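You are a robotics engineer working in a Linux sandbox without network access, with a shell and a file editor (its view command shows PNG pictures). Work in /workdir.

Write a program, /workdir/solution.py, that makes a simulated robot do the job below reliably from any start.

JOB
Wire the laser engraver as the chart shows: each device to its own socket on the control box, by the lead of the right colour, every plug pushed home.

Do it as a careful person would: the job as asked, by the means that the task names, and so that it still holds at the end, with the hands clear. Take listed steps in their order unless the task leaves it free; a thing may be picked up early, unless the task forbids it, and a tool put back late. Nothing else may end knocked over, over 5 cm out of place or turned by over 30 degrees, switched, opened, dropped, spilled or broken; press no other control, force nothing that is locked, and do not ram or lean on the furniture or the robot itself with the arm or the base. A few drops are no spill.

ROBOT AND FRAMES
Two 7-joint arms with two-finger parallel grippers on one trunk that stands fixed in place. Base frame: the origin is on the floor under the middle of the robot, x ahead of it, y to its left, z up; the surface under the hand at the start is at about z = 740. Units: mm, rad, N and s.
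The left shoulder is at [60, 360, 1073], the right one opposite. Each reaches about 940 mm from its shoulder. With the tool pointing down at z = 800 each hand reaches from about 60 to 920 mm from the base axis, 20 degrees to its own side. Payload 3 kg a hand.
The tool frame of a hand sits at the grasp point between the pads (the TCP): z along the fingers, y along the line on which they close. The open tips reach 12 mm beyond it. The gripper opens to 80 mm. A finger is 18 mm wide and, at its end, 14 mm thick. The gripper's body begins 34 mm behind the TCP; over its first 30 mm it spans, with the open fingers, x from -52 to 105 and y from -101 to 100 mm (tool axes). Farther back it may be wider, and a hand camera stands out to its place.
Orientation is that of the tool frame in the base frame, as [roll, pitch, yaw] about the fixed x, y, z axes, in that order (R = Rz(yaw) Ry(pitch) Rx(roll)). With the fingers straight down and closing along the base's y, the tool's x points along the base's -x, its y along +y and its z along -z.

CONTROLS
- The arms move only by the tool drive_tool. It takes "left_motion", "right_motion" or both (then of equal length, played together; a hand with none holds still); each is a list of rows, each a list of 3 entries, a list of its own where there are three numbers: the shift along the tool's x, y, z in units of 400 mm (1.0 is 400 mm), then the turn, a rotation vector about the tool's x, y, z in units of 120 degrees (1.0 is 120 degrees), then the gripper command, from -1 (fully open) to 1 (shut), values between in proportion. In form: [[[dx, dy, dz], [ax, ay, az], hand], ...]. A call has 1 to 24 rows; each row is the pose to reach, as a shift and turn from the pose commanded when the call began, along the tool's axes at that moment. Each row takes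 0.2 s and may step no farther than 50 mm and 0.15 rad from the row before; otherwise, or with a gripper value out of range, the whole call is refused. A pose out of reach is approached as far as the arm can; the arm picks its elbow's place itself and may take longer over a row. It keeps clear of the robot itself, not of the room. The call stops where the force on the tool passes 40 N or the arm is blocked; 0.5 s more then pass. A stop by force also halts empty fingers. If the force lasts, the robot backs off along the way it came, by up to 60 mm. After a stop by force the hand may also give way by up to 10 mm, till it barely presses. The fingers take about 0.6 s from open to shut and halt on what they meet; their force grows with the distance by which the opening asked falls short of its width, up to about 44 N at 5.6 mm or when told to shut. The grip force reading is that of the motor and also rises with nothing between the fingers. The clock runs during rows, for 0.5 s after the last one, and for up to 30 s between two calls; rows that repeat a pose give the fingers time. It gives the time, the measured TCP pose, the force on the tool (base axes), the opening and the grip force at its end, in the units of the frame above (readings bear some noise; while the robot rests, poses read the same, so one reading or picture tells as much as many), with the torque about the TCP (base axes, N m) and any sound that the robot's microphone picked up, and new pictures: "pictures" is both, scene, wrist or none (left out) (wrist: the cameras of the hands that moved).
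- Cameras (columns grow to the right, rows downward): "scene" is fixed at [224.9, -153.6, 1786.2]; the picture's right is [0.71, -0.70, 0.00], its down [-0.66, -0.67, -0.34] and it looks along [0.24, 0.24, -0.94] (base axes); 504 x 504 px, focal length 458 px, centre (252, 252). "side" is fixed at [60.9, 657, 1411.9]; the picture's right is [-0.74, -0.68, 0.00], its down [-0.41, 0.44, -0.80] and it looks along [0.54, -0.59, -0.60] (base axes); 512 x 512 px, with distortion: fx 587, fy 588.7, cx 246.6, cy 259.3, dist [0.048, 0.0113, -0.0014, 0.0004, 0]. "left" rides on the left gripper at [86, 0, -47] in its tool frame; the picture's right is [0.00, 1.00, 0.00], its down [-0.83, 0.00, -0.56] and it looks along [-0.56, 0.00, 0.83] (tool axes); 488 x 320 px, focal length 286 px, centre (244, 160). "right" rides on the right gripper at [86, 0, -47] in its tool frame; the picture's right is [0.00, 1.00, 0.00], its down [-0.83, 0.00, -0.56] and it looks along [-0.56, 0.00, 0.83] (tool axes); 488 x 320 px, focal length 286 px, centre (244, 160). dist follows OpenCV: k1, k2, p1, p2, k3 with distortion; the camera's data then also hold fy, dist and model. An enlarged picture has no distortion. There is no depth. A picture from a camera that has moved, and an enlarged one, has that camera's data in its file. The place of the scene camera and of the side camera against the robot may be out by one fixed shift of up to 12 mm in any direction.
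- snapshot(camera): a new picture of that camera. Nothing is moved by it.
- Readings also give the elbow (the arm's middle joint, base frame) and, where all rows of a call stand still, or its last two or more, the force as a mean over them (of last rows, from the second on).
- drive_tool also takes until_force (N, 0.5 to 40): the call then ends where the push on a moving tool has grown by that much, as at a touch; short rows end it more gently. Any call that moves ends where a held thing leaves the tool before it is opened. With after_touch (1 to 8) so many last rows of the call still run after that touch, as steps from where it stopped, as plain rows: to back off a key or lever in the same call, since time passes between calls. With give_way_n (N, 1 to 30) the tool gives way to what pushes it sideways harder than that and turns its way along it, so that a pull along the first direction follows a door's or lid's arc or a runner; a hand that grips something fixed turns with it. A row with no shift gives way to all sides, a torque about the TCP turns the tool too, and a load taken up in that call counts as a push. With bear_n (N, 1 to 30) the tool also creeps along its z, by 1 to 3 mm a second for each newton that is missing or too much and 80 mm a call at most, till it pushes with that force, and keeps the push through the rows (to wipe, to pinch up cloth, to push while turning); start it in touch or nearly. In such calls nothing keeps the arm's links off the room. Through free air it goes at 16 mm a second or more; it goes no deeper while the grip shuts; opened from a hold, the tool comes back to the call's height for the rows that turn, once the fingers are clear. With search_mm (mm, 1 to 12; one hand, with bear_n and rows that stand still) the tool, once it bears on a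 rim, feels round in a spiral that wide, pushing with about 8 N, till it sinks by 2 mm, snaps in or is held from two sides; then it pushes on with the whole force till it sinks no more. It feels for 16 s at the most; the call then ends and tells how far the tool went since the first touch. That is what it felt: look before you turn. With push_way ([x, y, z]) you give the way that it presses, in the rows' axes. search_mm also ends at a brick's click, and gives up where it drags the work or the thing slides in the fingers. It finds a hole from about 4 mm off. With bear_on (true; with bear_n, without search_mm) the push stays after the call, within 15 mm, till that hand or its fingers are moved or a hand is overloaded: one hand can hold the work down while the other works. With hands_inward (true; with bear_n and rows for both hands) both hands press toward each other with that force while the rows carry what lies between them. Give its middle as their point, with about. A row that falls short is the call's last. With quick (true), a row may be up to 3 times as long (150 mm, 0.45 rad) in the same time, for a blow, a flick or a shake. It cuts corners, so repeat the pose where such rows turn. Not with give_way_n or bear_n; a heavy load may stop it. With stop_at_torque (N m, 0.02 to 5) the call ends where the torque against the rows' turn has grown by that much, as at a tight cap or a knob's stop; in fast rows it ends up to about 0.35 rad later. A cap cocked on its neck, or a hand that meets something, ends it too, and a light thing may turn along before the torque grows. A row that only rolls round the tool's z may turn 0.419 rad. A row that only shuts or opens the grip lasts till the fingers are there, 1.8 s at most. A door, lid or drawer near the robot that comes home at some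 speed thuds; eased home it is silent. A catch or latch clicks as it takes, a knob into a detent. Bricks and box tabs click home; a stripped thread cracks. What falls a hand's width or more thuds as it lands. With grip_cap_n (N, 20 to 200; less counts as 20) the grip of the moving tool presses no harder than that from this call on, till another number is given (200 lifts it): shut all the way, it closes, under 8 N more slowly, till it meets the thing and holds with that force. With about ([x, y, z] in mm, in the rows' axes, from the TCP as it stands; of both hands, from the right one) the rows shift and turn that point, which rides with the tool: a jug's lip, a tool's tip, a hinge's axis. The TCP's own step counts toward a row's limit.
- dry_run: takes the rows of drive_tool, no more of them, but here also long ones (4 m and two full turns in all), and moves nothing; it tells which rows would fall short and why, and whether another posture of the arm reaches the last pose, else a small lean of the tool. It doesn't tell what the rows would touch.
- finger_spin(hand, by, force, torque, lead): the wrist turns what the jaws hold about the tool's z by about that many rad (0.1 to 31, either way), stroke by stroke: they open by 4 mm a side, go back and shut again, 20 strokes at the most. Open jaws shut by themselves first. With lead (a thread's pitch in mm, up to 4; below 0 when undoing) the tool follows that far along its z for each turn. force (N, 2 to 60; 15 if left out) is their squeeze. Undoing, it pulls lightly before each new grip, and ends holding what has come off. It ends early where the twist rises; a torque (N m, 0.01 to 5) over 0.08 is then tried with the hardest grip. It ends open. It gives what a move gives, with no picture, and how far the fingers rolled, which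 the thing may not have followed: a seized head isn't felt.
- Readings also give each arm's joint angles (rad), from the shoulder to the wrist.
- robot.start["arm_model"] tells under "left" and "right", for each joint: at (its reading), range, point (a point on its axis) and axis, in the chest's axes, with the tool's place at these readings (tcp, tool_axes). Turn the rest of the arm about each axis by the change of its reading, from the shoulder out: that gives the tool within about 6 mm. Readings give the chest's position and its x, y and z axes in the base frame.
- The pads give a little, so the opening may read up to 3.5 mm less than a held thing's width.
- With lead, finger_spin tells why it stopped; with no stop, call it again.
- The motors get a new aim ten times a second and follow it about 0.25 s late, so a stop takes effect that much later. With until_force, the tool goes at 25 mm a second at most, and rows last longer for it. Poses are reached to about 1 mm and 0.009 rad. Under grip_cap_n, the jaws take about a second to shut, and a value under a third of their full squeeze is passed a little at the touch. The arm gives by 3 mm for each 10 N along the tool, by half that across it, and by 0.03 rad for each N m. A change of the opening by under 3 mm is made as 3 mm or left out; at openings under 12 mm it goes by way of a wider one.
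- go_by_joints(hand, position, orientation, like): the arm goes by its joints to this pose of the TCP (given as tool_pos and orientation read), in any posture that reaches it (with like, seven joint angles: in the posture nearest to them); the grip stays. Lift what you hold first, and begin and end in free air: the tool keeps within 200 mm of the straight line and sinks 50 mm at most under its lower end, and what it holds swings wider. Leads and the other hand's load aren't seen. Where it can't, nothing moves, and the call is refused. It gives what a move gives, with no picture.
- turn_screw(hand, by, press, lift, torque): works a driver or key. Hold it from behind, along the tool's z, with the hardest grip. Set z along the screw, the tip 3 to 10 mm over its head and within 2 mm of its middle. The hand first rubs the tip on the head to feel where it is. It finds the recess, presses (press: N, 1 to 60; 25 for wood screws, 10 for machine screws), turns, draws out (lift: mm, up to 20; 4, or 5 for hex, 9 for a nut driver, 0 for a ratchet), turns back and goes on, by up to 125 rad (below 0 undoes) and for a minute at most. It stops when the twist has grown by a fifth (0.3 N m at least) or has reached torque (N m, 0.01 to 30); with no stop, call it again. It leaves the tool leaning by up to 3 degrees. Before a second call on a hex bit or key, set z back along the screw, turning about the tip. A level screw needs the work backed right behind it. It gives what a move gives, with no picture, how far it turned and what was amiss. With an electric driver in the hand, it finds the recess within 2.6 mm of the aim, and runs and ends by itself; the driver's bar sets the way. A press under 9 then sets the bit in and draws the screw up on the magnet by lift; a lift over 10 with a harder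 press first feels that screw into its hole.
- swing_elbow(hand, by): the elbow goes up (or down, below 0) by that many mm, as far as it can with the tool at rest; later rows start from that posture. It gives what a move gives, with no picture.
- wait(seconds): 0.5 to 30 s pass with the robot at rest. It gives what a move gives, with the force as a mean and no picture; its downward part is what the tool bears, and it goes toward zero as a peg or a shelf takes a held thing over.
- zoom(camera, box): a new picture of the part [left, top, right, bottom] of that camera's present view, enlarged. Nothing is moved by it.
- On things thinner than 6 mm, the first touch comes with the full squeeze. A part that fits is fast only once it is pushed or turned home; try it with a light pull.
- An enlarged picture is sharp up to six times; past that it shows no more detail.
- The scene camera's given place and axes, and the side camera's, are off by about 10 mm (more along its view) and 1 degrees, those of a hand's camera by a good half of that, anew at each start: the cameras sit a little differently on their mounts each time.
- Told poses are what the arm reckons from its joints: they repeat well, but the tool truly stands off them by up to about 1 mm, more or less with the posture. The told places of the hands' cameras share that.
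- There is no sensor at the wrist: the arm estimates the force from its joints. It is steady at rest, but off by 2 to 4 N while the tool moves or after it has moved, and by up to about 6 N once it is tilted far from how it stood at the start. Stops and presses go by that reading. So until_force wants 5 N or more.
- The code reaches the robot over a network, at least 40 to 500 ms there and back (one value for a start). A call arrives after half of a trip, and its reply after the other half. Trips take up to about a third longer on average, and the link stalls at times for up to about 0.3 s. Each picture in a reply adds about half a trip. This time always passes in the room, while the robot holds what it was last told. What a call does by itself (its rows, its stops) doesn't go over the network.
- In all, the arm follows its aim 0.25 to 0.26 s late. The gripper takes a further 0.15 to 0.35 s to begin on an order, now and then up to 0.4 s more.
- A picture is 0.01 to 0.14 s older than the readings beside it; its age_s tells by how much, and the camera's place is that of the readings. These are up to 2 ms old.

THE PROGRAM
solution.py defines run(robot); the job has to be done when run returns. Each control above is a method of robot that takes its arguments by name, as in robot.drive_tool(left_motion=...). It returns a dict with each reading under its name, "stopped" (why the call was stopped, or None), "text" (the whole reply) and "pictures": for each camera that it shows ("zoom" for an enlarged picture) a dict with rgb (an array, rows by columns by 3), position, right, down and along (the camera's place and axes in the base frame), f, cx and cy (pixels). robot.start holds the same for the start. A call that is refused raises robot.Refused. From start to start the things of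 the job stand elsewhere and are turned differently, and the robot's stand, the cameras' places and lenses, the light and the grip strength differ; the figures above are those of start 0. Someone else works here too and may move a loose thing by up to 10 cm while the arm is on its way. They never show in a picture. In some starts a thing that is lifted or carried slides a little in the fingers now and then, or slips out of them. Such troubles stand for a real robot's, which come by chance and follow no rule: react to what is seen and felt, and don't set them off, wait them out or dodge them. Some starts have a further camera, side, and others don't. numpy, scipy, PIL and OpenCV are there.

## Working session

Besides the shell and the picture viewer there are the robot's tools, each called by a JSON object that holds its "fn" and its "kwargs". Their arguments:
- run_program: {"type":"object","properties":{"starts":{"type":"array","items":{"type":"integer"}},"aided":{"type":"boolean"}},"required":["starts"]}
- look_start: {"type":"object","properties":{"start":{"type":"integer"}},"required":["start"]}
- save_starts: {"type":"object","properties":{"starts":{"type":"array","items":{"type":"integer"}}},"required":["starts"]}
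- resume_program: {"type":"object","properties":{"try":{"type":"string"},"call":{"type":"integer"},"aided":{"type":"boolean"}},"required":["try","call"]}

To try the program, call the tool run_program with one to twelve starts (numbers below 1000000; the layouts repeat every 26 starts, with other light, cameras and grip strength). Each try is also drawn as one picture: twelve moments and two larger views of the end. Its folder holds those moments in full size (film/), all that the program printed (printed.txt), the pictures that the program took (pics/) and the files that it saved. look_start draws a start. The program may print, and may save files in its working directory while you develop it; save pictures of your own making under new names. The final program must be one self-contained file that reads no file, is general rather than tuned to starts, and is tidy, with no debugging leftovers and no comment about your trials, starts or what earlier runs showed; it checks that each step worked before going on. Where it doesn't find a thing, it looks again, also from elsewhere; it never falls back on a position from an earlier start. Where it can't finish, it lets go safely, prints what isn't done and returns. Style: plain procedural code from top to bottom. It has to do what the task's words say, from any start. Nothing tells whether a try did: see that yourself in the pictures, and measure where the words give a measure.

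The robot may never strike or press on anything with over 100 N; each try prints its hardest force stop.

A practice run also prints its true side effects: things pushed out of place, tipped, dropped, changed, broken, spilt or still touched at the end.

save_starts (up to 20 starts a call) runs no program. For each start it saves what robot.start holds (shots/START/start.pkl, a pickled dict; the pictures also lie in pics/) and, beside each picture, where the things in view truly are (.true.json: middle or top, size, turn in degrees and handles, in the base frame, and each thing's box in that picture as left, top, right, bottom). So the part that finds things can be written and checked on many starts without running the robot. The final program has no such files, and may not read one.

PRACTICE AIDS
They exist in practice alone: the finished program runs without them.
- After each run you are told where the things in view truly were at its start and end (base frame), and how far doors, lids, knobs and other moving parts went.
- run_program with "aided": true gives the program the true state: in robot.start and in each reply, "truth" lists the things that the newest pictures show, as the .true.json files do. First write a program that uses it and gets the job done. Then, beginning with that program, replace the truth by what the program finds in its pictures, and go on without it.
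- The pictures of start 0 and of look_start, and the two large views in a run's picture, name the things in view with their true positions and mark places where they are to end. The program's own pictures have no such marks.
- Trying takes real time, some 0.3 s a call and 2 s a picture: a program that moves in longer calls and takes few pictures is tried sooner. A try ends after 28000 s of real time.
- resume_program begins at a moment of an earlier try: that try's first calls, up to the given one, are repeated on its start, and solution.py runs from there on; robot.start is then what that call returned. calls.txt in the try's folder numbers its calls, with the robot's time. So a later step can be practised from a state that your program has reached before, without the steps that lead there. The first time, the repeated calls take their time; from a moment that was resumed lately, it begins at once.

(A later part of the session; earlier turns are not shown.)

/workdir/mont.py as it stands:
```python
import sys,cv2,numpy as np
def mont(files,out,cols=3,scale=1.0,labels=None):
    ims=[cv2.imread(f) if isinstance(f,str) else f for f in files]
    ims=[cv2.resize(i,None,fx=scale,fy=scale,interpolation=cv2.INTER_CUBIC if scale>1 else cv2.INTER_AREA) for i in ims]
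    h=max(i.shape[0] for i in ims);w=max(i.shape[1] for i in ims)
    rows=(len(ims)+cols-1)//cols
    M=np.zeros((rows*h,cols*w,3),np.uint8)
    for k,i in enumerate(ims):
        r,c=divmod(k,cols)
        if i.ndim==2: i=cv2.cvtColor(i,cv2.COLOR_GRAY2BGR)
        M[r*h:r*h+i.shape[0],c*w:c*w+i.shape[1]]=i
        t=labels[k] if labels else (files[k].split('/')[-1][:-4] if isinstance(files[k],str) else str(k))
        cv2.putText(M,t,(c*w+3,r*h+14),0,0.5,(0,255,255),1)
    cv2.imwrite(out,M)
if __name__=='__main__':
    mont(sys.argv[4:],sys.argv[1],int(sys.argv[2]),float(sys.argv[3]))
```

View /workdir/v/a.png

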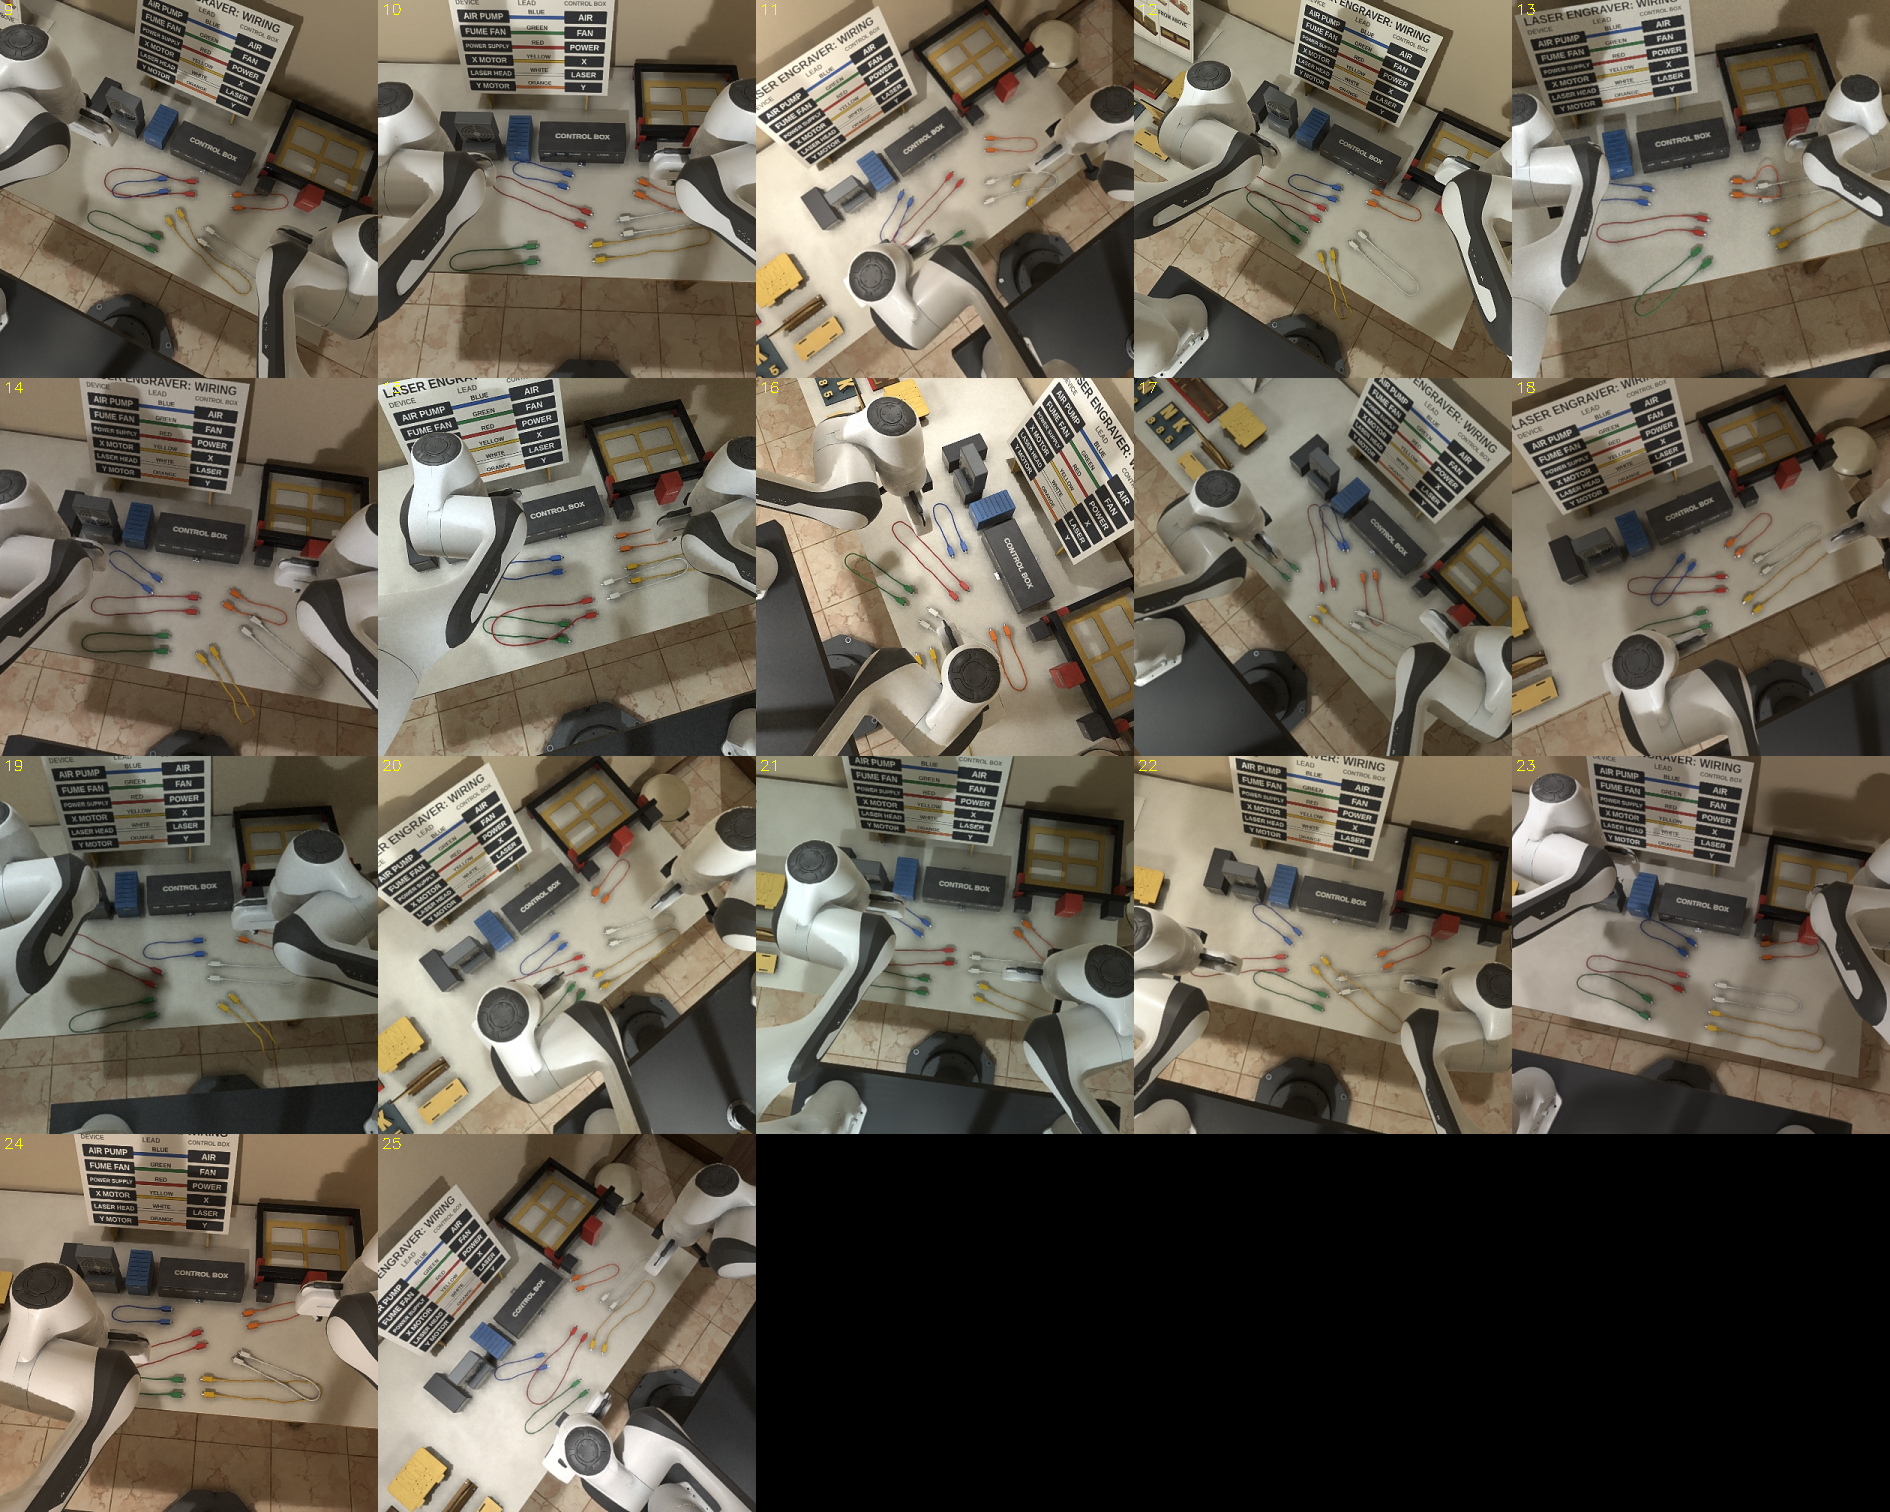

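```bash
cd /workdir; python3 - <<'E'
import json,pickle,glob
names=set()
for i in range(26):
    d=pickle.load(open(f'/workdir/shots/{i}/start.pkl','rb'))
    if i==0: print(d.keys())
    P=d['pictures']
    print(i,d['left_tool_pos'],d['left_orientation'],d['right_tool_pos'],d['right_orientation'],d['chest position'],d['arm_model']['left']['point'][0], [(c,P[c]['f']) for c in ('left','right','scene')])
    for f in glob.glob(f'/workdir/shots/{i}/pics/*.true.json'):
        for t in json.load(open(f))['things']: names.add(t['name'])
print(names)
for i in range(26):
    s={}
    for f in glob.glob(f'/workdir/shots/{i}/pics/*.true.json'):
        for t in json.load(open(f))['things']:
            if 'plug' in t['name']: s[(t['name'],tuple(t['centre']))]=t
    print(i,' '.join(f"{k[0][:1]}{int(k[1][0])},{int(k[1][1])},{int(k[1][2])}" for k in sorted(s)))
E
```

```text
dict_keys(['stopped', 'text', 'clock', 'left_tool_pos', 'left_orientation', 'left_ft_force', 'left_wrist_torque', 'left_finger_gap', 'left_finger_force', 'left_joint angles', 'left_elbow', 'right_tool_pos', 'right_orientation', 'right_ft_force', 'right_wrist_torque', 'right_finger_gap', 'right_finger_force', 'right_joint angles', 'right_elbow', 'chest position', 'chest axes', 'pictures', 'arm_model'])
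0 [594.2, 200.1, 1060.0] [-3.141, 0.0, -3.141] [627.8, -286.8, 1016.4] [-3.141, 0.0, -3.142] [-0.2, -0.1, 1073.1] [60.0, 360.0, 0.0] [('left', 286.5), ('right', 286.5), ('scene', 457.9)]
1 [552.3, 284.5, 1006.7] [3.141, 0.0, 3.141] [405.5, -64.2, 1096.8] [3.141, 0.0, 3.141] [-0.1, -0.0, 1073.1] [60.0, 360.0, 0.0] [('left', 286.5), ('right', 286.5), ('scene', 481.6)]
2 [502.3, 249.9, 1099.1] [-3.14, 0.002, 3.14] [584.1, -261.9, 1086.0] [3.14, 0.0, -3.142] [0.2, 0.1, 1072.9] [60.0, 360.0, 0.0] [('left', 286.5), ('right', 286.5), ('scene', 467.9)]
3 [575.8, 256.4, 1052.6] [3.142, 0.0, 3.142] [668.8, -165.5, 1057.0] [3.141, 0.002, 3.141] [0.0, -0.0, 1073.0] [60.0, 360.0, 0.0] [('left', 286.5), ('right', 286.5), ('scene', 456.0)]
4 [495.2, 346.2, 1059.4] [-3.142, 0.0, 3.14] [645.9, -181.7, 1094.6] [-3.141, 0.0, 3.141] [0.1, 0.0, 1072.9] [60.0, 360.0, 0.0] [('left', 286.5), ('right', 286.5), ('scene', 448.7)]
5 [516.4, 105.2, 1052.1] [3.141, 0.0, 3.142] [555.2, -335.6, 1069.8] [-3.142, 0.002, -3.142] [0.0, 0.0, 1072.9] [60.0, 360.0, 0.0] [('left', 286.5), ('right', 286.5), ('scene', 485.7)]
6 [470.0, 241.4, 1077.8] [-3.142, 0.0, -3.142] [568.0, -193.2, 1009.8] [3.141, 0.0, -3.141] [-0.2, -0.0, 1073.0] [60.0, 360.0, 0.0] [('left', 286.5), ('right', 286.5), ('scene', 489.0)]
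7 [497.0, 246.7, 1100.2] [-3.141, 0.0, 3.142] [506.1, -155.1, 1107.4] [3.141, 0.002, 3.14] [-0.1, -0.1, 1073.1] [60.0, 360.0, 0.0] [('left', 286.5), ('right', 286.5), ('scene', 422.7)]
8 [578.0, 311.1, 1005.2] [3.14, 0.002, 3.14] [589.7, -129.8, 1038.3] [3.142, 0.0, 3.141] [0.1, 0.0, 1072.9] [60.0, 360.0, 0.0] [('left', 286.5), ('right', 286.5), ('scene', 464.2)]
9 [551.2, 211.9, 1102.4] [-3.141, 0.0, 3.141] [526.8, -353.6, 1047.4] [3.141, 0.0, 3.142] [-0.1, 0.0, 1072.9] [60.0, 360.0, 0.0] [('left', 286.5), ('right', 286.5), ('scene', 460.9)]
10 [538.0, 322.7, 1072.5] [3.141, 0.0, 3.141] [570.8, -168.2, 1051.8] [3.142, 0.0, 3.141] [0.0, -0.1, 1072.9] [60.0, 360.0, 0.0] [('left', 286.5), ('right', 286.5), ('scene', 513.6)]
11 [490.7, 408.9, 1073.7] [3.142, 0.0, -3.142] [480.6, -65.9, 1031.2] [-3.142, 0.0, 3.141] [-0.0, 0.0, 1073.0] [60.0, 360.0, 0.0] [('left', 286.5), ('right', 286.5), ('scene', 436.2)]
12 [504.9, 366.3, 1052.6] [3.141, 0.0, -3.141] [647.3, -143.8, 1090.4] [-3.141, 0.0, -3.141] [-0.0, -0.0, 1073.1] [60.0, 360.0, 0.0] [('left', 286.5), ('right', 286.5), ('scene', 441.1)]
13 [622.0, 303.4, 1109.4] [-3.142, 0.0, -3.142] [598.8, -281.7, 1020.1] [-3.141, 0.0, 3.141] [-0.0, -0.0, 1072.9] [60.0, 360.0, 0.0] [('left', 286.5), ('right', 286.5), ('scene', 692.4)]
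14 [530.2, 361.6, 1032.9] [3.14, -0.002, 3.14] [554.6, -159.7, 1049.3] [3.141, 0.0, 3.14] [0.1, -0.1, 1072.8] [60.0, 360.0, 0.0] [('left', 286.5), ('right', 286.5), ('scene', 486.6)]
15 [649.4, 157.0, 1037.8] [-3.141, -0.002, 3.142] [534.9, -285.7, 1018.6] [-3.142, 0.0, 3.14] [0.0, -0.0, 1073.0] [60.0, 360.0, 0.0] [('left', 286.5), ('right', 286.5), ('scene', 516.3)]
16 [530.2, 230.2, 1058.5] [3.141, -0.002, 3.14] [494.1, -148.2, 1018.3] [-3.141, -0.002, -3.142] [0.1, 0.0, 1072.8] [60.0, 360.0, 0.0] [('left', 286.5), ('right', 286.5), ('scene', 498.0)]
17 [499.2, 315.4, 1041.8] [-3.142, 0.0, 3.142] [655.3, -182.2, 1059.7] [3.141, 0.0, -3.141] [0.1, -0.1, 1073.1] [60.0, 360.0, 0.0] [('left', 286.5), ('right', 286.5), ('scene', 432.9)]
18 [444.9, 334.2, 1044.3] [3.142, 0.002, -3.142] [511.2, -181.7, 1029.1] [-3.141, 0.0, 3.14] [0.0, -0.1, 1073.1] [60.0, 360.0, 0.0] [('left', 286.5), ('right', 286.5), ('scene', 467.5)]
19 [535.5, 401.0, 1048.8] [-3.141, 0.0, -3.142] [481.3, -61.4, 1010.2] [-3.142, 0.0, -3.141] [0.0, 0.0, 1073.0] [60.0, 360.0, 0.0] [('left', 286.5), ('right', 286.5), ('scene', 483.2)]
20 [511.8, 270.4, 1090.8] [-3.142, 0.0, -3.141] [501.7, -145.1, 1103.0] [3.141, 0.0, 3.139] [-0.1, 0.1, 1073.1] [60.0, 360.0, 0.0] [('left', 286.5), ('right', 286.5), ('scene', 419.2)]
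21 [598.6, 282.7, 1084.9] [3.141, 0.0, 3.142] [499.2, -131.6, 1096.6] [3.141, 0.0, 3.14] [0.0, 0.1, 1073.0] [60.0, 360.0, 0.0] [('left', 286.5), ('right', 286.5), ('scene', 448.0)]
22 [522.0, 262.8, 1089.4] [3.14, 0.0, -3.142] [571.6, -266.3, 1010.9] [3.142, -0.002, 3.138] [0.1, 0.1, 1073.0] [60.0, 360.0, 0.0] [('left', 286.5), ('right', 286.5), ('scene', 463.5)]
23 [591.5, 238.6, 1045.5] [-3.141, 0.0, 3.142] [593.0, -325.1, 1051.8] [-3.142, 0.002, -3.142] [-0.0, 0.2, 1073.2] [60.0, 360.0, 0.0] [('left', 286.5), ('right', 286.5), ('scene', 498.7)]
24 [457.2, 277.1, 1111.7] [3.141, 0.0, 3.14] [576.5, -175.1, 1102.6] [-3.142, 0.002, 3.141] [-0.0, 0.1, 1073.0] [60.0, 360.0, 0.0] [('left', 286.5), ('right', 286.5), ('scene', 508.2)]
25 [462.3, 332.4, 1034.1] [-3.142, 0.0, 3.14] [546.6, -167.3, 1051.5] [-3.141, 0.0, 3.141] [-0.0, -0.0, 1073.1] [60.0, 360.0, 0.0] [('left', 286.5), ('right', 286.5), ('scene', 421.6)]
{'red plug', 'green lead', 'orange lead', 'yellow lead', 'green plug', 'blue lead', 'white plug', 'yellow plug', 'blue plug', 'red lead', 'white lead'}
0 b511,11,747 b552,19,747 g310,88,747 g352,97,747 r386,29,747 r427,36,747 w406,-89,747 w448,-85,747 y326,-121,747 y367,-111,747
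1 b642,217,747 b680,233,747 g471,191,747 g513,197,747 r646,133,747 r688,132,747 w561,109,747 w599,125,747 y470,97,747 y512,98,747
2 b591,212,747 b628,191,747 g422,92,747 g459,72,747 r517,148,747 r554,129,747 w541,61,747 w580,44,747 y419,-65,747 y459,-53,747
3 b659,110,747 b697,90,747 g470,180,747 g509,164,747 r546,51,747 r587,61,747 w616,-83,747 w658,-82,747 y457,68,747 y499,68,747
4 b548,112,747 b589,117,747 g382,132,747 g421,146,747 r473,210,747 r516,211,747 w448,21,747 w487,5,747 y370,-46,747 y411,-56,747
5 b608,22,747 b647,37,747 g418,20,747 g457,5,747 r552,-49,747 r594,-47,747 w514,-178,747 w556,-177,747 y432,-209,747 y473,-200,747
6 b584,116,747 b622,100,747 g365,124,747 g407,133,747 r460,89,747 r493,115,747 w450,-12,747 w489,-26,747 y383,-143,747 y420,-123,747
7 b635,148,747 b671,127,747 g466,189,747 g524,178,747 r568,27,747 r611,32,747 w562,-101,747 w604,-97,747 y459,-27,747 y501,-34,747
8 b635,166,747 b671,189,747 g419,194,747 g458,177,747 r509,191,747 r540,190,747 w510,46,747 w550,57,747 y427,100,747 y469,103,747
9 b593,46,747 b628,69,747 g414,0,747 g456,1,747 r621,-32,747 r660,-18,747 w502,-131,747 w544,-137,747 y514,-13,747 y551,-33,747
10 b686,113,747 b726,100,747 g462,186,747 g504,191,747 r570,61,747 r609,44,747 w549,-72,747 w590,-63,747 y474,4,747 y515,12,747
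11 b634,314,748 b671,327,747 g411,250,747 g453,246,747 r587,145,747 r626,158,747 w480,98,747 w529,58,747 y395,-6,748 y474,-10,747
12 b597,167,747 b639,174,747 g424,200,747 g465,196,747 r512,182,747 r554,182,747 w500,34,747 w541,25,747 y416,104,748 y441,76,748
13 b679,152,747 b717,134,747 g474,17,747 g511,37,747 r561,19,747 r599,1,747 w615,-186,747 w656,-186,747 y480,-194,747 y520,-184,747
14 b595,233,747 b632,213,747 g430,156,747 g471,162,747 r550,97,747 r592,100,747 w519,-60,747 w555,-82,747 y429,50,748 y451,19,748
15 b609,2,747 b651,-3,747 g420,38,747 g459,22,747 r465,-52,747 r507,-54,747 w500,-132,747 w542,-127,747 y526,-202,747 y568,-204,747
16 b615,182,747 b657,181,747 g423,102,747 g459,125,747 r569,57,747 r609,71,747 w463,12,747 w498,35,747 y409,-70,747 y451,-72,747
17 b695,199,747 b710,190,747 g489,247,747 g531,252,747 r554,141,747 r591,125,747 w551,-27,747 w591,-10,748 y466,78,747 y507,85,747
18 b665,171,747 b702,192,747 g482,210,747 g523,203,747 r559,120,747 r598,103,747 w558,-33,747 w599,-26,747 y462,46,747 y503,57,747
19 b531,95,747 b573,95,747 g365,237,747 g407,243,747 r453,239,747 r489,219,747 w455,58,747 w497,53,747 y372,42,748 y395,12,748
20 b601,101,747 b643,101,747 g436,155,747 g477,164,747 r498,97,747 r538,83,747 w501,-40,747 w540,-55,747 y411,74,747 y453,68,747
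21 b612,187,747 b649,167,747 g426,150,747 g468,148,747 r528,76,747 r570,82,747 w515,-8,747 w557,-6,747 y429,-29,747 y470,-39,747
22 b663,144,747 b699,123,747 g482,7,747 g524,1,747 r570,142,747 r610,154,747 w548,-67,747 w586,-49,747 y591,39,747 y626,16,747
23 b529,42,747 b567,24,747 g325,108,747 g374,113,747 r420,31,747 r463,29,747 w412,-92,747 w453,-91,747 y330,-86,747 y372,-87,747
24 b683,205,747 b725,206,747 g472,150,747 g514,152,747 r617,95,747 r655,112,747 w580,-14,747 w600,-31,747 y480,62,747 y522,69,747
25 b642,259,747 b676,234,747 g482,244,747 g522,233,747 r593,94,747 r635,96,747 w578,-61,747 w620,-65,747 y516,81,747 y555,95,747
```

{"fn": "look_start", "kwargs": {"start": 1}}

```text
clock: 0.0
left_tool_pos: [552.3, 284.5, 1006.7]
left_orientation: [3.141, 0.0, 3.141]
left_ft_force: [0.0, 0.0, 0.0]
left_wrist_torque: [0.0, 0.0, 0.0]
left_finger_gap: 80.0
left_finger_force: 0.0
left_joint angles: [0.094, -0.068, 0.058, 2.327, 0.005, 0.883, 0.148]
left_elbow: [120.0, 350.0, 1393.8]
right_tool_pos: [405.5, -64.2, 1096.8]
right_orientation: [3.141, 0.0, 3.141]
right_ft_force: [0.0, 0.0, 0.0]
right_wrist_torque: [0.0, 0.0, 0.0]
right_finger_gap: 80.0
right_finger_force: 0.1
right_joint angles: [0.555, -0.302, 0.143, 2.327, 0.047, 1.114, 0.67]
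right_elbow: [39.8, -358.9, 1399.0]
chest position: [-0.1, -0.0, 1073.1]
chest axes: [[1.0, 0.0, 0.0], [0.0, 1.0, 0.0], [0.0, 0.0, 1.0]]
pictures: runs/003_start1/pics/000_scene.png, runs/003_start1/pics/000_right.png, runs/003_start1/pics/000_left.png, runs/003_start1/pics/000_side.png
```

```bash
cd /workdir; cat > base.py <<'E'
import numpy as np, cv2, pickle
from scipy.spatial.transform import Rotation as Rot
DOWN=np.diag([-1.,1.,-1.])
def Rz(a): return Rot.from_euler('z',a).as_matrix()
def Ry(a): return Rot.from_euler('y',a).as_matrix()
class S: pass
def init(robot):
    S.robot=robot; S.last=robot.start; S.grip={'left':-1.,'right':-1.}; S.log=[]
def pose(h):
    return np.array(S.last[h+'_tool_pos'],float), Rot.from_euler('xyz',S.last[h+'_orientation']).as_matrix()
def move(h,p,R,grip=None,step=45,**kw):
    if grip is not None: S.grip[h]=grip
    p=np.array(p,float)
    while True:
        p0,R0=pose(h)
        d=R0.T@(p-p0); w=Rot.from_matrix(R0.T@R).as_rotvec()
        n=max(1,int(np.ceil(max(np.linalg.norm(d)/step,np.linalg.norm(w)/0.14))))
        m=min(n,24)
        rows=[[list(d*k/n/400),list(w*k/n/np.radians(120)),S.grip[h]] for k in range(1,m+1)]
        S.last=S.robot.drive_tool(**{h+'_motion':rows},**kw)
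        if m==n or S.last['stopped']: break
    p0,R0=pose(h)
    print(h,'err',np.round(p0-p,1),np.round(Rot.from_matrix(R0@R.T).as_rotvec(),3),S.last['stopped'],'F',S.last[h+'_ft_force'],'q',S.last[h+'_joint angles'],'gap',S.last[h+'_finger_gap'],'t',S.last['clock'])
    return S.last
def snap(c,tag=''):
    r=S.robot.snapshot(camera=c); P=r['pictures'][c]; S.log.append((tag,c,P,{k:v for k,v in S.last.items() if k!='pictures'})); return P
def zoom(c,box,tag=''):
    r=S.robot.zoom(camera=c,box=list(box)); P=r['pictures']['zoom']; S.log.append((tag,c,P,{k:v for k,v in S.last.items() if k!='pictures'})); print({k:(v if k!='rgb' else v.shape) for k,v in P.items()}); return P
def save():
    pickle.dump(S.log,open('log.pkl','wb'))
E
cat base.py > solution.py; cat >> solution.py <<'E'
def run(robot):
    init(robot)
    print(robot.start.keys())
    T=Ry(-np.radians(30))@DOWN
    move('right',[500,-420,1000],DOWN)
    print(S.last['text'])
    for y in (330,170,20):
        move('left',[510,y,900],T)
        snap('left'); zoom('left',[122,60,366,220])
    move('left',[560,15,850],DOWN)
    snap('left'); zoom('left',[164,80,324,190])
    move('left',[560,15,1000],DOWN)
    move('left',[500,420,1000],DOWN)
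    for y in (-400,-250,-100):
        move('right',[490,y,920],T)
        snap('right'); zoom('right',[122,60,366,220])
    move('right',[500,-420,1000],DOWN)
    snap('scene'); zoom('scene',[260,160,400,300])
    save()
E
```

```text
(no output)
```

{"fn": "run_program", "kwargs": {"starts": [0], "aided": true}}

```text
start 0: the program ran to its end; ended at 21 s after 27 calls; force stops 0; side effects: none; picture: runs/004_start0/film.png
truly, at the start (base frame, mm): blue lead middle [513.0, 109.0, 743.0]; blue plug middle [552.0, 19.0, 747.0], turned -91.0 degrees; blue plug middle [511.0, 11.0, 747.0], turned -83.0 degrees; green lead middle [304.0, 216.0, 742.0]; green plug middle [352.0, 97.0, 747.0], turned -147.0 degrees; green plug middle [310.0, 88.0, 747.0], turned -166.0 degrees; red lead middle [380.0, 190.0, 742.0]; red plug middle [427.0, 36.0, 747.0], turned -93.0 degrees; red plug middle [386.0, 29.0, 747.0], turned -133.0 degrees; yellow lead middle [388.0, -283.0, 742.0]; yellow plug middle [367.0, -111.0, 747.0], turned -115.0 degrees; yellow plug middle [326.0, -121.0, 747.0], turned -107.0 degrees; white lead middle [440.0, -218.0, 742.0]; white plug middle [448.0, -85.0, 747.0], turned -118.0 degrees; white plug middle [406.0, -89.0, 747.0], turned -92.0 degrees; orange lead middle [528.0, -277.0, 743.0]
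truly, at the end (base frame, mm): blue lead middle [513.0, 109.0, 743.0]; blue plug middle [552.0, 19.0, 747.0], turned -91.0 degrees; blue plug middle [511.0, 11.0, 747.0], turned -83.0 degrees; green lead middle [304.0, 216.0, 742.0]; green plug middle [352.0, 97.0, 747.0], turned -147.0 degrees; green plug middle [310.0, 88.0, 747.0], turned -166.0 degrees; red lead middle [380.0, 190.0, 742.0]; red plug middle [427.0, 36.0, 747.0], turned -93.0 degrees; red plug middle [386.0, 29.0, 747.0], turned -133.0 degrees; yellow lead middle [388.0, -283.0, 742.0]; yellow plug middle [367.0, -111.0, 747.0], turned -115.0 degrees; yellow plug middle [326.0, -121.0, 747.0], turned -107.0 degrees; white lead middle [440.0, -218.0, 742.0]; white plug middle [448.0, -85.0, 747.0], turned -118.0 degrees; white plug middle [406.0, -89.0, 747.0], turned -92.0 degrees; orange lead middle [528.0, -277.0, 743.0]
ght': array([0.0035, 1.    , 0.0012]), 'down': array([ 0.4318, -0.0026,  0.902 ]), 'along': array([ 0.902 , -0.0028, -0.4318]), 'f': 573.0, 'cx': 244.0, 'cy': 200.0, 'age_s': 0.096, 'rgb': (320, 488, 3)}
left err [-0.1  0.4  0.8] [-0.009  0.    -0.005] None F [-0.9, 0.9, 0.2] q [-0.098, 0.642, 0.73, 1.974, -0.611, 0.752, 0.99] gap 79.9 t 9.3
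{'position': array([474.4,  17.8, 898.9]), 'right': array([ 0.0065,  1.    , -0.0068]), 'down': array([ 0.8272, -0.0016,  0.5619]), 'along': array([ 0.5618, -0.0092, -0.8272]), 'f': 833.5, 'cx': 244.0, 'cy': 232.7, 'age_s': 0.082, 'rgb': (320, 488, 3)}
left err [-0.6 -0.5  0.8] [ 0.004 -0.004  0.004] None F [-0.4, 0.5, 0.3] q [-0.237, 0.387, 0.923, 1.92, -0.37, 1.011, 0.855] gap 79.9 t 11.0
left err [ 1.1  0.  -0.2] [ 0.001  0.002 -0.002] None F [-0.4, -0.1, 0.1] q [-0.731, -0.25, 0.592, 2.499, 0.183, 0.86, -0.276] gap 79.9 t 13.6
right err [ 0.5 -0.7  0.4] [ 0.001 -0.    -0.001] None F [2.3, -0.7, 0.9] q [0.717, -0.127, -0.775, 2.906, 0.246, -0.202, -0.332] gap 79.9 t 15.4
{'position': array([ 392.9, -400.6,  919. ]), 'right': array([0.0013, 1.    , 0.0039]), 'down': array([ 0.4335, -0.0041,  0.9011]), 'along': array([ 9.011e-01,  5.000e-04, -4.335e-01]), 'f': 573.0, 'cx': 244.0, 'cy': 200.0, 'age_s': 0.072, 'rgb': (320, 488, 3)}
right err [-1.2  0.7 -0.6] [ 0.001 -0.     0.001] None F [0.6, -1.5, -0.3] q [0.368, 0.059, 0.208, 2.602, 1.663, -0.286, -1.161] gap 79.9 t 17.4
{'position': array([ 392.1, -249.5,  918.2]), 'right': array([0.0014, 1.    , 0.0037]), 'down': array([ 0.4337, -0.0039,  0.901 ]), 'along': array([ 9.010e-01,  4.000e-04, -4.337e-01]), 'f': 573.0, 'cx': 244.0, 'cy': 200.0, 'age_s': 0.085, 'rgb': (320, 488, 3)}
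right err [ 0.2  0.1 -0.1] [-0.001 -0.    -0.002] None F [1.7, -2.1, -0.2] q [0.466, 0.319, 0.4, 2.22, 1.984, -0.55, -1.319] gap 79.9 t 19.1
{'position': array([393. , -99.9, 918.8]), 'right': array([0.0017, 1.    , 0.0029]), 'down': array([ 0.4339, -0.0033,  0.901 ]), 'along': array([ 9.009e-01, -2.000e-04, -4.339e-01]), 'f': 573.0, 'cx': 244.0, 'cy': 200.0, 'age_s': 0.071, 'rgb': (320, 488, 3)}
right err [ -5.3 179.5 -45.8] [ 0.    -0.304 -0.002] None F [1.8, -0.9, 0.1] q [0.091, 0.175, 0.288, 2.142, 2.845, -0.569, -2.543] gap 79.9 t 21.0
{'position': array([ 224.9, -153.6, 1786.2]), 'right': array([ 0.7123, -0.7019,  0.    ]), 'down': array([-0.6603, -0.6701, -0.3389]), 'along': array([ 0.2379,  0.2414, -0.9408]), 'f': 1648.3, 'cx': -28.8, 'cy': 331.2, 'age_s': 0.085, 'rgb': (504, 504, 3)}
```

```bash
cd /workdir; ls runs/004_start0 runs/004_start0/pics; cat runs/004_start0/printed.txt | cut -c1-250 | head -50; cat runs/004_start0/calls.txt | cut -c1-200 | head; python3 mont.py v/a.png 3 1.2 $(ls runs/004_start0/pics/*.png | grep -v 000_)
```

```text
runs/004_start0:
calls.txt
film
film.png
log.pkl
pics
printed.txt
solution.py

runs/004_start0/pics:
000_left.json
000_left.png
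000_right.json
000_right.png
000_scene.json
000_scene.png
000_side.json
000_side.png
003_left.json
003_left.png
004_zoom.json
004_zoom.png
007_left.json
007_left.png
008_zoom.json
008_zoom.png
010_left.json
010_left.png
011_zoom.json
011_zoom.png
013_left.json
013_left.png
014_zoom.json
014_zoom.png
019_right.json
019_right.png
020_zoom.json
020_zoom.png
023_right.json
023_right.png
024_zoom.json
024_zoom.png
026_right.json
026_right.png
027_zoom.json
027_zoom.png
029_scene.json
029_scene.png
030_zoom.json
030_zoom.png
dict_keys(['stopped', 'text', 'clock', 'left_tool_pos', 'left_orientation', 'left_ft_force', 'left_wrist_torque', 'left_finger_gap', 'left_finger_force', 'left_joint angles', 'left_elbow', 'right_tool_pos', 'right_orientation', 'right_ft_force', 'rig
right err [ 0.   0.1 -0.6] [ 0.002 -0.002 -0.   ] None F [1.7, -0.4, -1.4] q [-0.037, -0.215, -0.099, 2.51, -0.026, 0.843, -0.117] gap 79.9 t 1.6
clock: 1.6
left_tool_pos: [594.3, 200.1, 1059.7]
left_orientation: [-3.141, -0.002, -3.141]
left_ft_force: [-0.4, 0.4, -0.1]
left_wrist_torque: [-0.03, -0.02, 0.0]
left_finger_gap: 79.9
left_finger_force: 0.1
left_joint angles: [0.206, 0.04, 0.086, 2.049, -0.003, 1.054, 0.293]
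left_elbow: [152.0, 334.0, 1385.0]
right_tool_pos: [500.0, -419.9, 999.4]
right_orientation: [3.14, 0.002, -3.142]
right_ft_force: [1.7, -0.4, -1.4]
right_wrist_torque: [0.07, 0.17, 0.12]
right_finger_gap: 79.9
right_finger_force: 0.0
right_joint angles: [-0.037, -0.215, -0.099, 2.51, -0.026, 0.843, -0.117]
right_elbow: [72.1, -368.7, 1399.1]
right joints allow a turn about the tool's z of: [2.269, -3.665]
chest position: [0.0, -0.0, 1073.1]
chest axes: [[1.0, 0.0, -0.0002], [0.0, 1.0, -0.0001], [0.0002, 0.0001, 1.0]]
left err [-0.9 -0.1  0.2] [-0.001 -0.001  0.003] None F [-0.7, 0.7, -1.5] q [-0.243, 0.086, 0.115, 2.499, -2.142, -0.066, 2.03] gap 79.9 t 4.1
{'position': array([411.8, 331.5, 898.7]), 'right': array([-0.0012,  1.    ,  0.0014]), 'down': array([ 4.321e-01, -7.000e-04,  9.019e-01]), 'along': array([ 0.9019,  0.0016, -0.432 ]), 'f': 573.0, 'cx': 244.0, 'cy': 200.0, 'age_s': 0.072, 'rgb': (32
left err [ 0.6  0.  -0.6] [ 0.005  0.002 -0.002] None F [-0.6, 1.7, -1.2] q [0.019, 0.101, 0.265, 2.527, -1.504, 0.166, 1.733] gap 79.9 t 5.8
{'position': array([412.5, 171.8, 898.5]), 'right': array([0.0059, 1.    , 0.0036]), 'down': array([ 0.4347, -0.0058,  0.9006]), 'along': array([ 0.9006, -0.0037, -0.4348]), 'f': 573.0, 'cx': 244.0, 'cy': 200.0, 'age_s': 0.068, 'rgb': (320, 488, 3)}
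left err [-0.1 -0.7  0.2] [ 0.001 -0.     0.001] None F [-1.6, 2.9, -1.1] q [0.119, 0.281, 0.52, 2.302, -1.285, 0.44, 1.745] gap 79.9 t 7.5
{'position': array([412.1,  21.1, 899.3]), 'right': array([0.0035, 1.    , 0.0012]), 'down': array([ 0.4318, -0.0026,  0.902 ]), 'along': array([ 0.902 , -0.0028, -0.4318]), 'f': 573.0, 'cx': 244.0, 'cy': 200.0, 'age_s': 0.096, 'rgb': (320, 488, 3)}
left err [-0.1  0.4  0.8] [-0.009  0.    -0.005] None F [-0.9, 0.9, 0.2] q [-0.098, 0.642, 0.73, 1.974, -0.611, 0.752, 0.99] gap 79.9 t 9.3
{'position': array([474.4,  17.8, 898.9]), 'right': array([ 0.0065,  1.    , -0.0068]), 'down': array([ 0.8272, -0.0016,  0.5619]), 'along': array([ 0.5618, -0.0092, -0.8272]), 'f': 833.5, 'cx': 244.0, 'cy': 232.7, 'age_s': 0.082, 'rgb': (320, 488, 3
left err [-0.6 -0.5  0.8] [ 0.004 -0.004  0.004] None F [-0.4, 0.5, 0.3] q [-0.237, 0.387, 0.923, 1.92, -0.37, 1.011, 0.855] gap 79.9 t 11.0
left err [ 1.1  0.  -0.2] [ 0.001  0.002 -0.002] None F [-0.4, -0.1, 0.1] q [-0.731, -0.25, 0.592, 2.499, 0.183, 0.86, -0.276] gap 79.9 t 13.6
right err [ 0.5 -0.7  0.4] [ 0.001 -0.    -0.001] None F [2.3, -0.7, 0.9] q [0.717, -0.127, -0.775, 2.906, 0.246, -0.202, -0.332] gap 79.9 t 15.4
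{'position': array([ 392.9, -400.6,  919. ]), 'right': array([0.0013, 1.    , 0.0039]), 'down': array([ 0.4335, -0.0041,  0.9011]), 'along': array([ 9.011e-01,  5.000e-04, -4.335e-01]), 'f': 573.0, 'cx': 244.0, 'cy': 200.0, 'age_s': 0.072, 'rgb': (32
right err [-1.2  0.7 -0.6] [ 0.001 -0.     0.001] None F [0.6, -1.5, -0.3] q [0.368, 0.059, 0.208, 2.602, 1.663, -0.286, -1.161] gap 79.9 t 17.4
{'position': array([ 392.1, -249.5,  918.2]), 'right': array([0.0014, 1.    , 0.0037]), 'down': array([ 0.4337, -0.0039,  0.901 ]), 'along': array([ 9.010e-01,  4.000e-04, -4.337e-01]), 'f': 573.0, 'cx': 244.0, 'cy': 200.0, 'age_s': 0.085, 'rgb': (32
right err [ 0.2  0.1 -0.1] [-0.001 -0.    -0.002] None F [1.7, -2.1, -0.2] q [0.466, 0.319, 0.4, 2.22, 1.984, -0.55, -1.319] gap 79.9 t 19.1
{'position': array([393. , -99.9, 918.8]), 'right': array([0.0017, 1.    , 0.0029]), 'down': array([ 0.4339, -0.0033,  0.901 ]), 'along': array([ 9.009e-01, -2.000e-04, -4.339e-01]), 'f': 573.0, 'cx': 244.0, 'cy': 200.0, 'age_s': 0.071, 'rgb': (320, 
right err [ -5.3 179.5 -45.8] [ 0.    -0.304 -0.002] None F [1.8, -0.9, 0.1] q [0.091, 0.175, 0.288, 2.142, 2.845, -0.569, -2.543] gap 79.9 t 21.0
{'position': array([ 224.9, -153.6, 1786.2]), 'right': array([ 0.7123, -0.7019,  0.    ]), 'down': array([-0.6603, -0.6701, -0.3389]), 'along': array([ 0.2379,  0.2414, -0.9408]), 'f': 1648.3, 'cx': -28.8, 'cy': 331.2, 'age_s': 0.085, 'rgb': (504, 50
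1 1.6 s drive_tool
2 4.1 s drive_tool
3 4.2 s snapshot
4 4.4 s zoom
5 5.8 s drive_tool
6 5.9 s snapshot
7 6.1 s zoom
8 7.5 s drive_tool
9 7.6 s snapshot
10 7.8 s zoom
```

View /workdir/v/a.png

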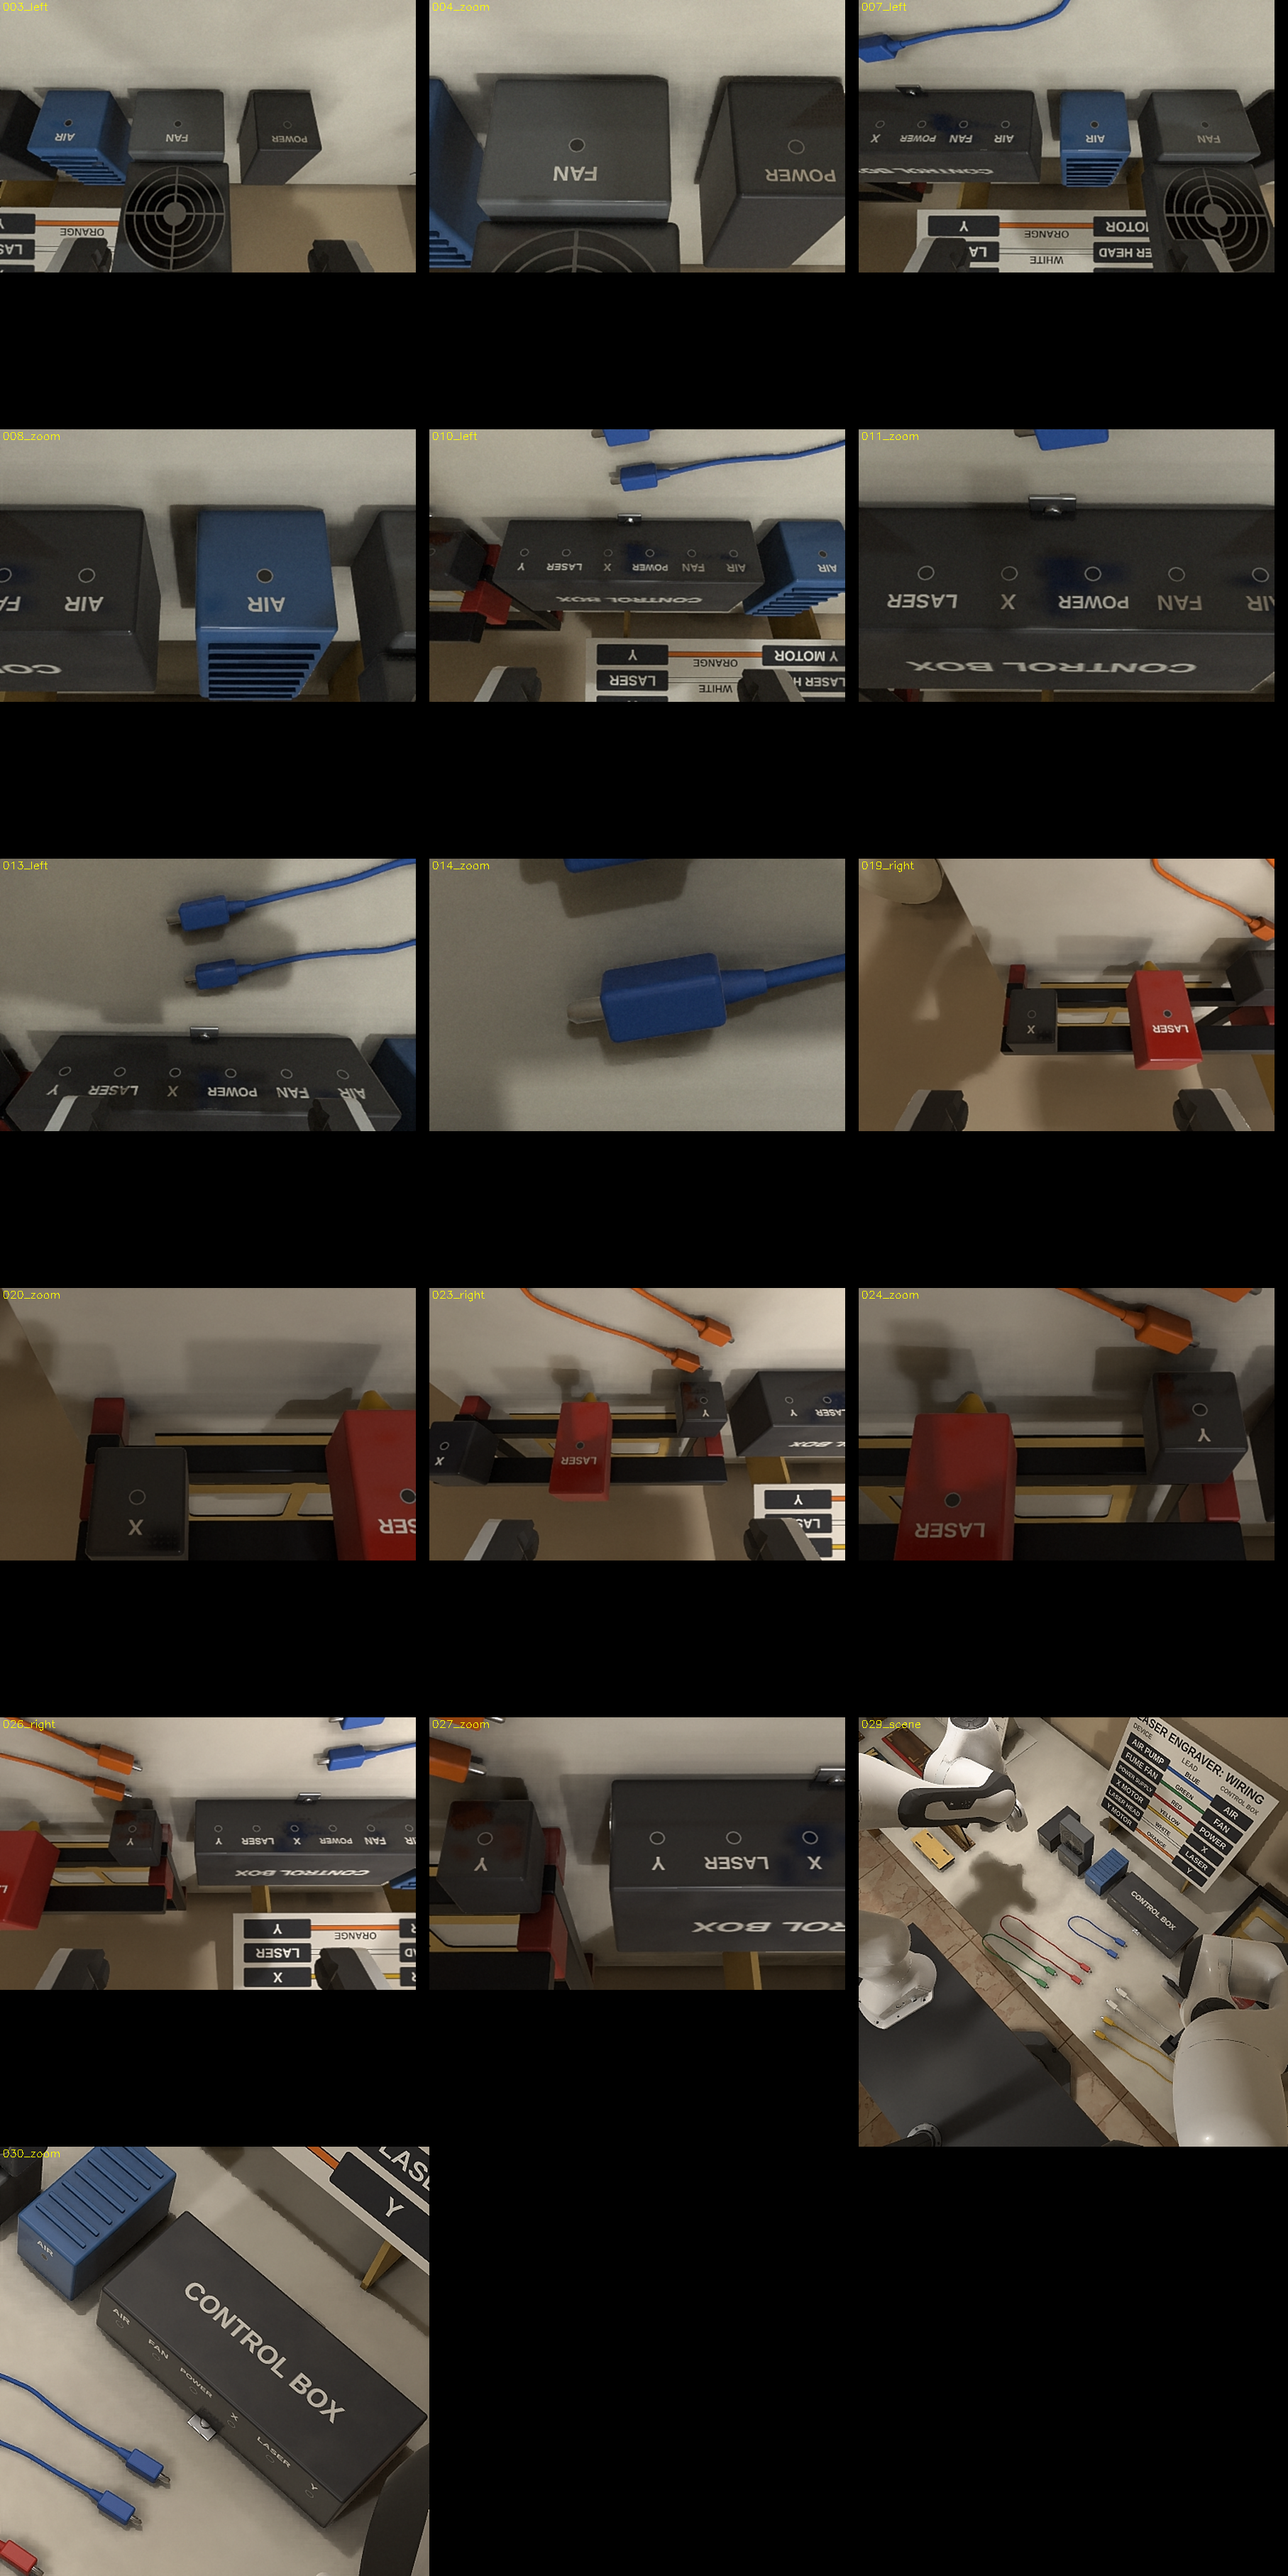

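```bash
cd /workdir; cat > geo.py <<'E'
import numpy as np,pickle,cv2
def ray(P,u,v):
    d=np.array(P['right'])*(u-P['cx'])/P['f']+np.array(P['down'])*(v-P['cy'])/P['f']+np.array(P['along'])
    return np.array(P['position'],float),d/np.linalg.norm(d)
def proj(P,X):
    d=np.asarray(X,float)-np.array(P['position']); z=d@np.array(P['along'])
    return np.stack([P['cx']+P['f']*(d@np.array(P['right']))/z,P['cy']+P['f']*(d@np.array(P['down']))/z],-1)
def tri(rays):
    A=sum(np.eye(3)-np.outer(d,d) for o,d in rays); b=sum((np.eye(3)-np.outer(d,d))@o for o,d in rays)
    X=np.linalg.solve(A,b); return X,[round(float(np.linalg.norm(np.cross(X-o,d))),2) for o,d in rays]
def onz(P,u,v,z):
    o,d=ray(P,u,v); return o+d*(z-o[2])/d[2]
def onx(P,u,v,x):
    o,d=ray(P,u,v); return o+d*(x-o[0])/d[0]
E
python3 - <<'E'
from geo import *
L=pickle.load(open('runs/004_start0/log.pkl','rb'))
k=1815/1288/1.2; W=1288/3
def px(i,x,y):
    r,c=divmod(i,3); return L[i][2],(x-c*W)*k,(y-r*W)*k
def T(n,*a):
    X,e=tri([ray(*px(*q)) for q in a]); print(n,X.round(1),e)
T('air',(0,68,123),(2,1097,124),(4,822,553))
T('fan',(0,177.5,124),(2,1204,125))
T('bAir',(2,1005,124),(4,733,553),(6,343,1074))
T('bFan',(2,963,124),(4,691,553),(6,286.5,1074))
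T('bPow',(2,921.5,124),(4,649.5,553),(6,230.5,1073))
T('bX',(2,880,124),(4,608,553),(6,175,1072))
T('bL',(4,566,552.5),(6,119.5,1072),(10,827,1400),(12,256.5,1828))
T('bY',(4,524,552.5),(6,65,1071.5),(10,789,1400),(12,218,1828))
T('Y',(10,704,1399),(12,132,1828))
T('L',(8,1167.5,1014),(10,580,1445))
T('X',(8,1031.5,1014),(10,444,1445.5))
print('pow',onx(*px(0,287,124.5),625))
P=L[7][2]
for n,(x,y) in dict(tip=(568,1012),f1=(601,962),f2=(607,1041),b1=(722,954),b2=(728,1028),rel=(766,982)).items():
    print(n,onz(*px(7,x,y),747).round(1))
E
```

```text
air [617.7 198.5 786.8] [1.1, 1.38, 1.36]
fan [618.8 302.5 787. ] [0.64, 0.64]
bAir [618.1 111.8 786.6] [0.86, 0.81, 0.38]
bFan [617.7  71.7 786.7] [1.04, 0.67, 0.4]
bPow [617.2  32.1 786.6] [0.98, 0.83, 0.17]
bX [616.6  -7.4 786.6] [0.94, 1.06, 0.3]
bL [616.3 -47.6 784.3] [2.63, 2.12, 1.91, 2.74]
bY [616.9 -88.  783.7] [2.82, 2.25, 1.98, 2.81]
Y [ 611.3 -179.3  783.5] [0.2, 0.2]
L [ 609.8 -304.3  835.1] [0.21, 0.21]
X [ 609.  -433.5  835.1] [0.0, 0.0]
pow [625.         410.36402793 783.56842491]
tip [564.1  -1.  747. ]
f1 [550.3   7.7 747. ]
f2 [572.7   8.5 747. ]
b1 [548.4  36.3 747. ]
b2 [568.8  39.  747. ]
rel [555.8  47.3 747. ]
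```

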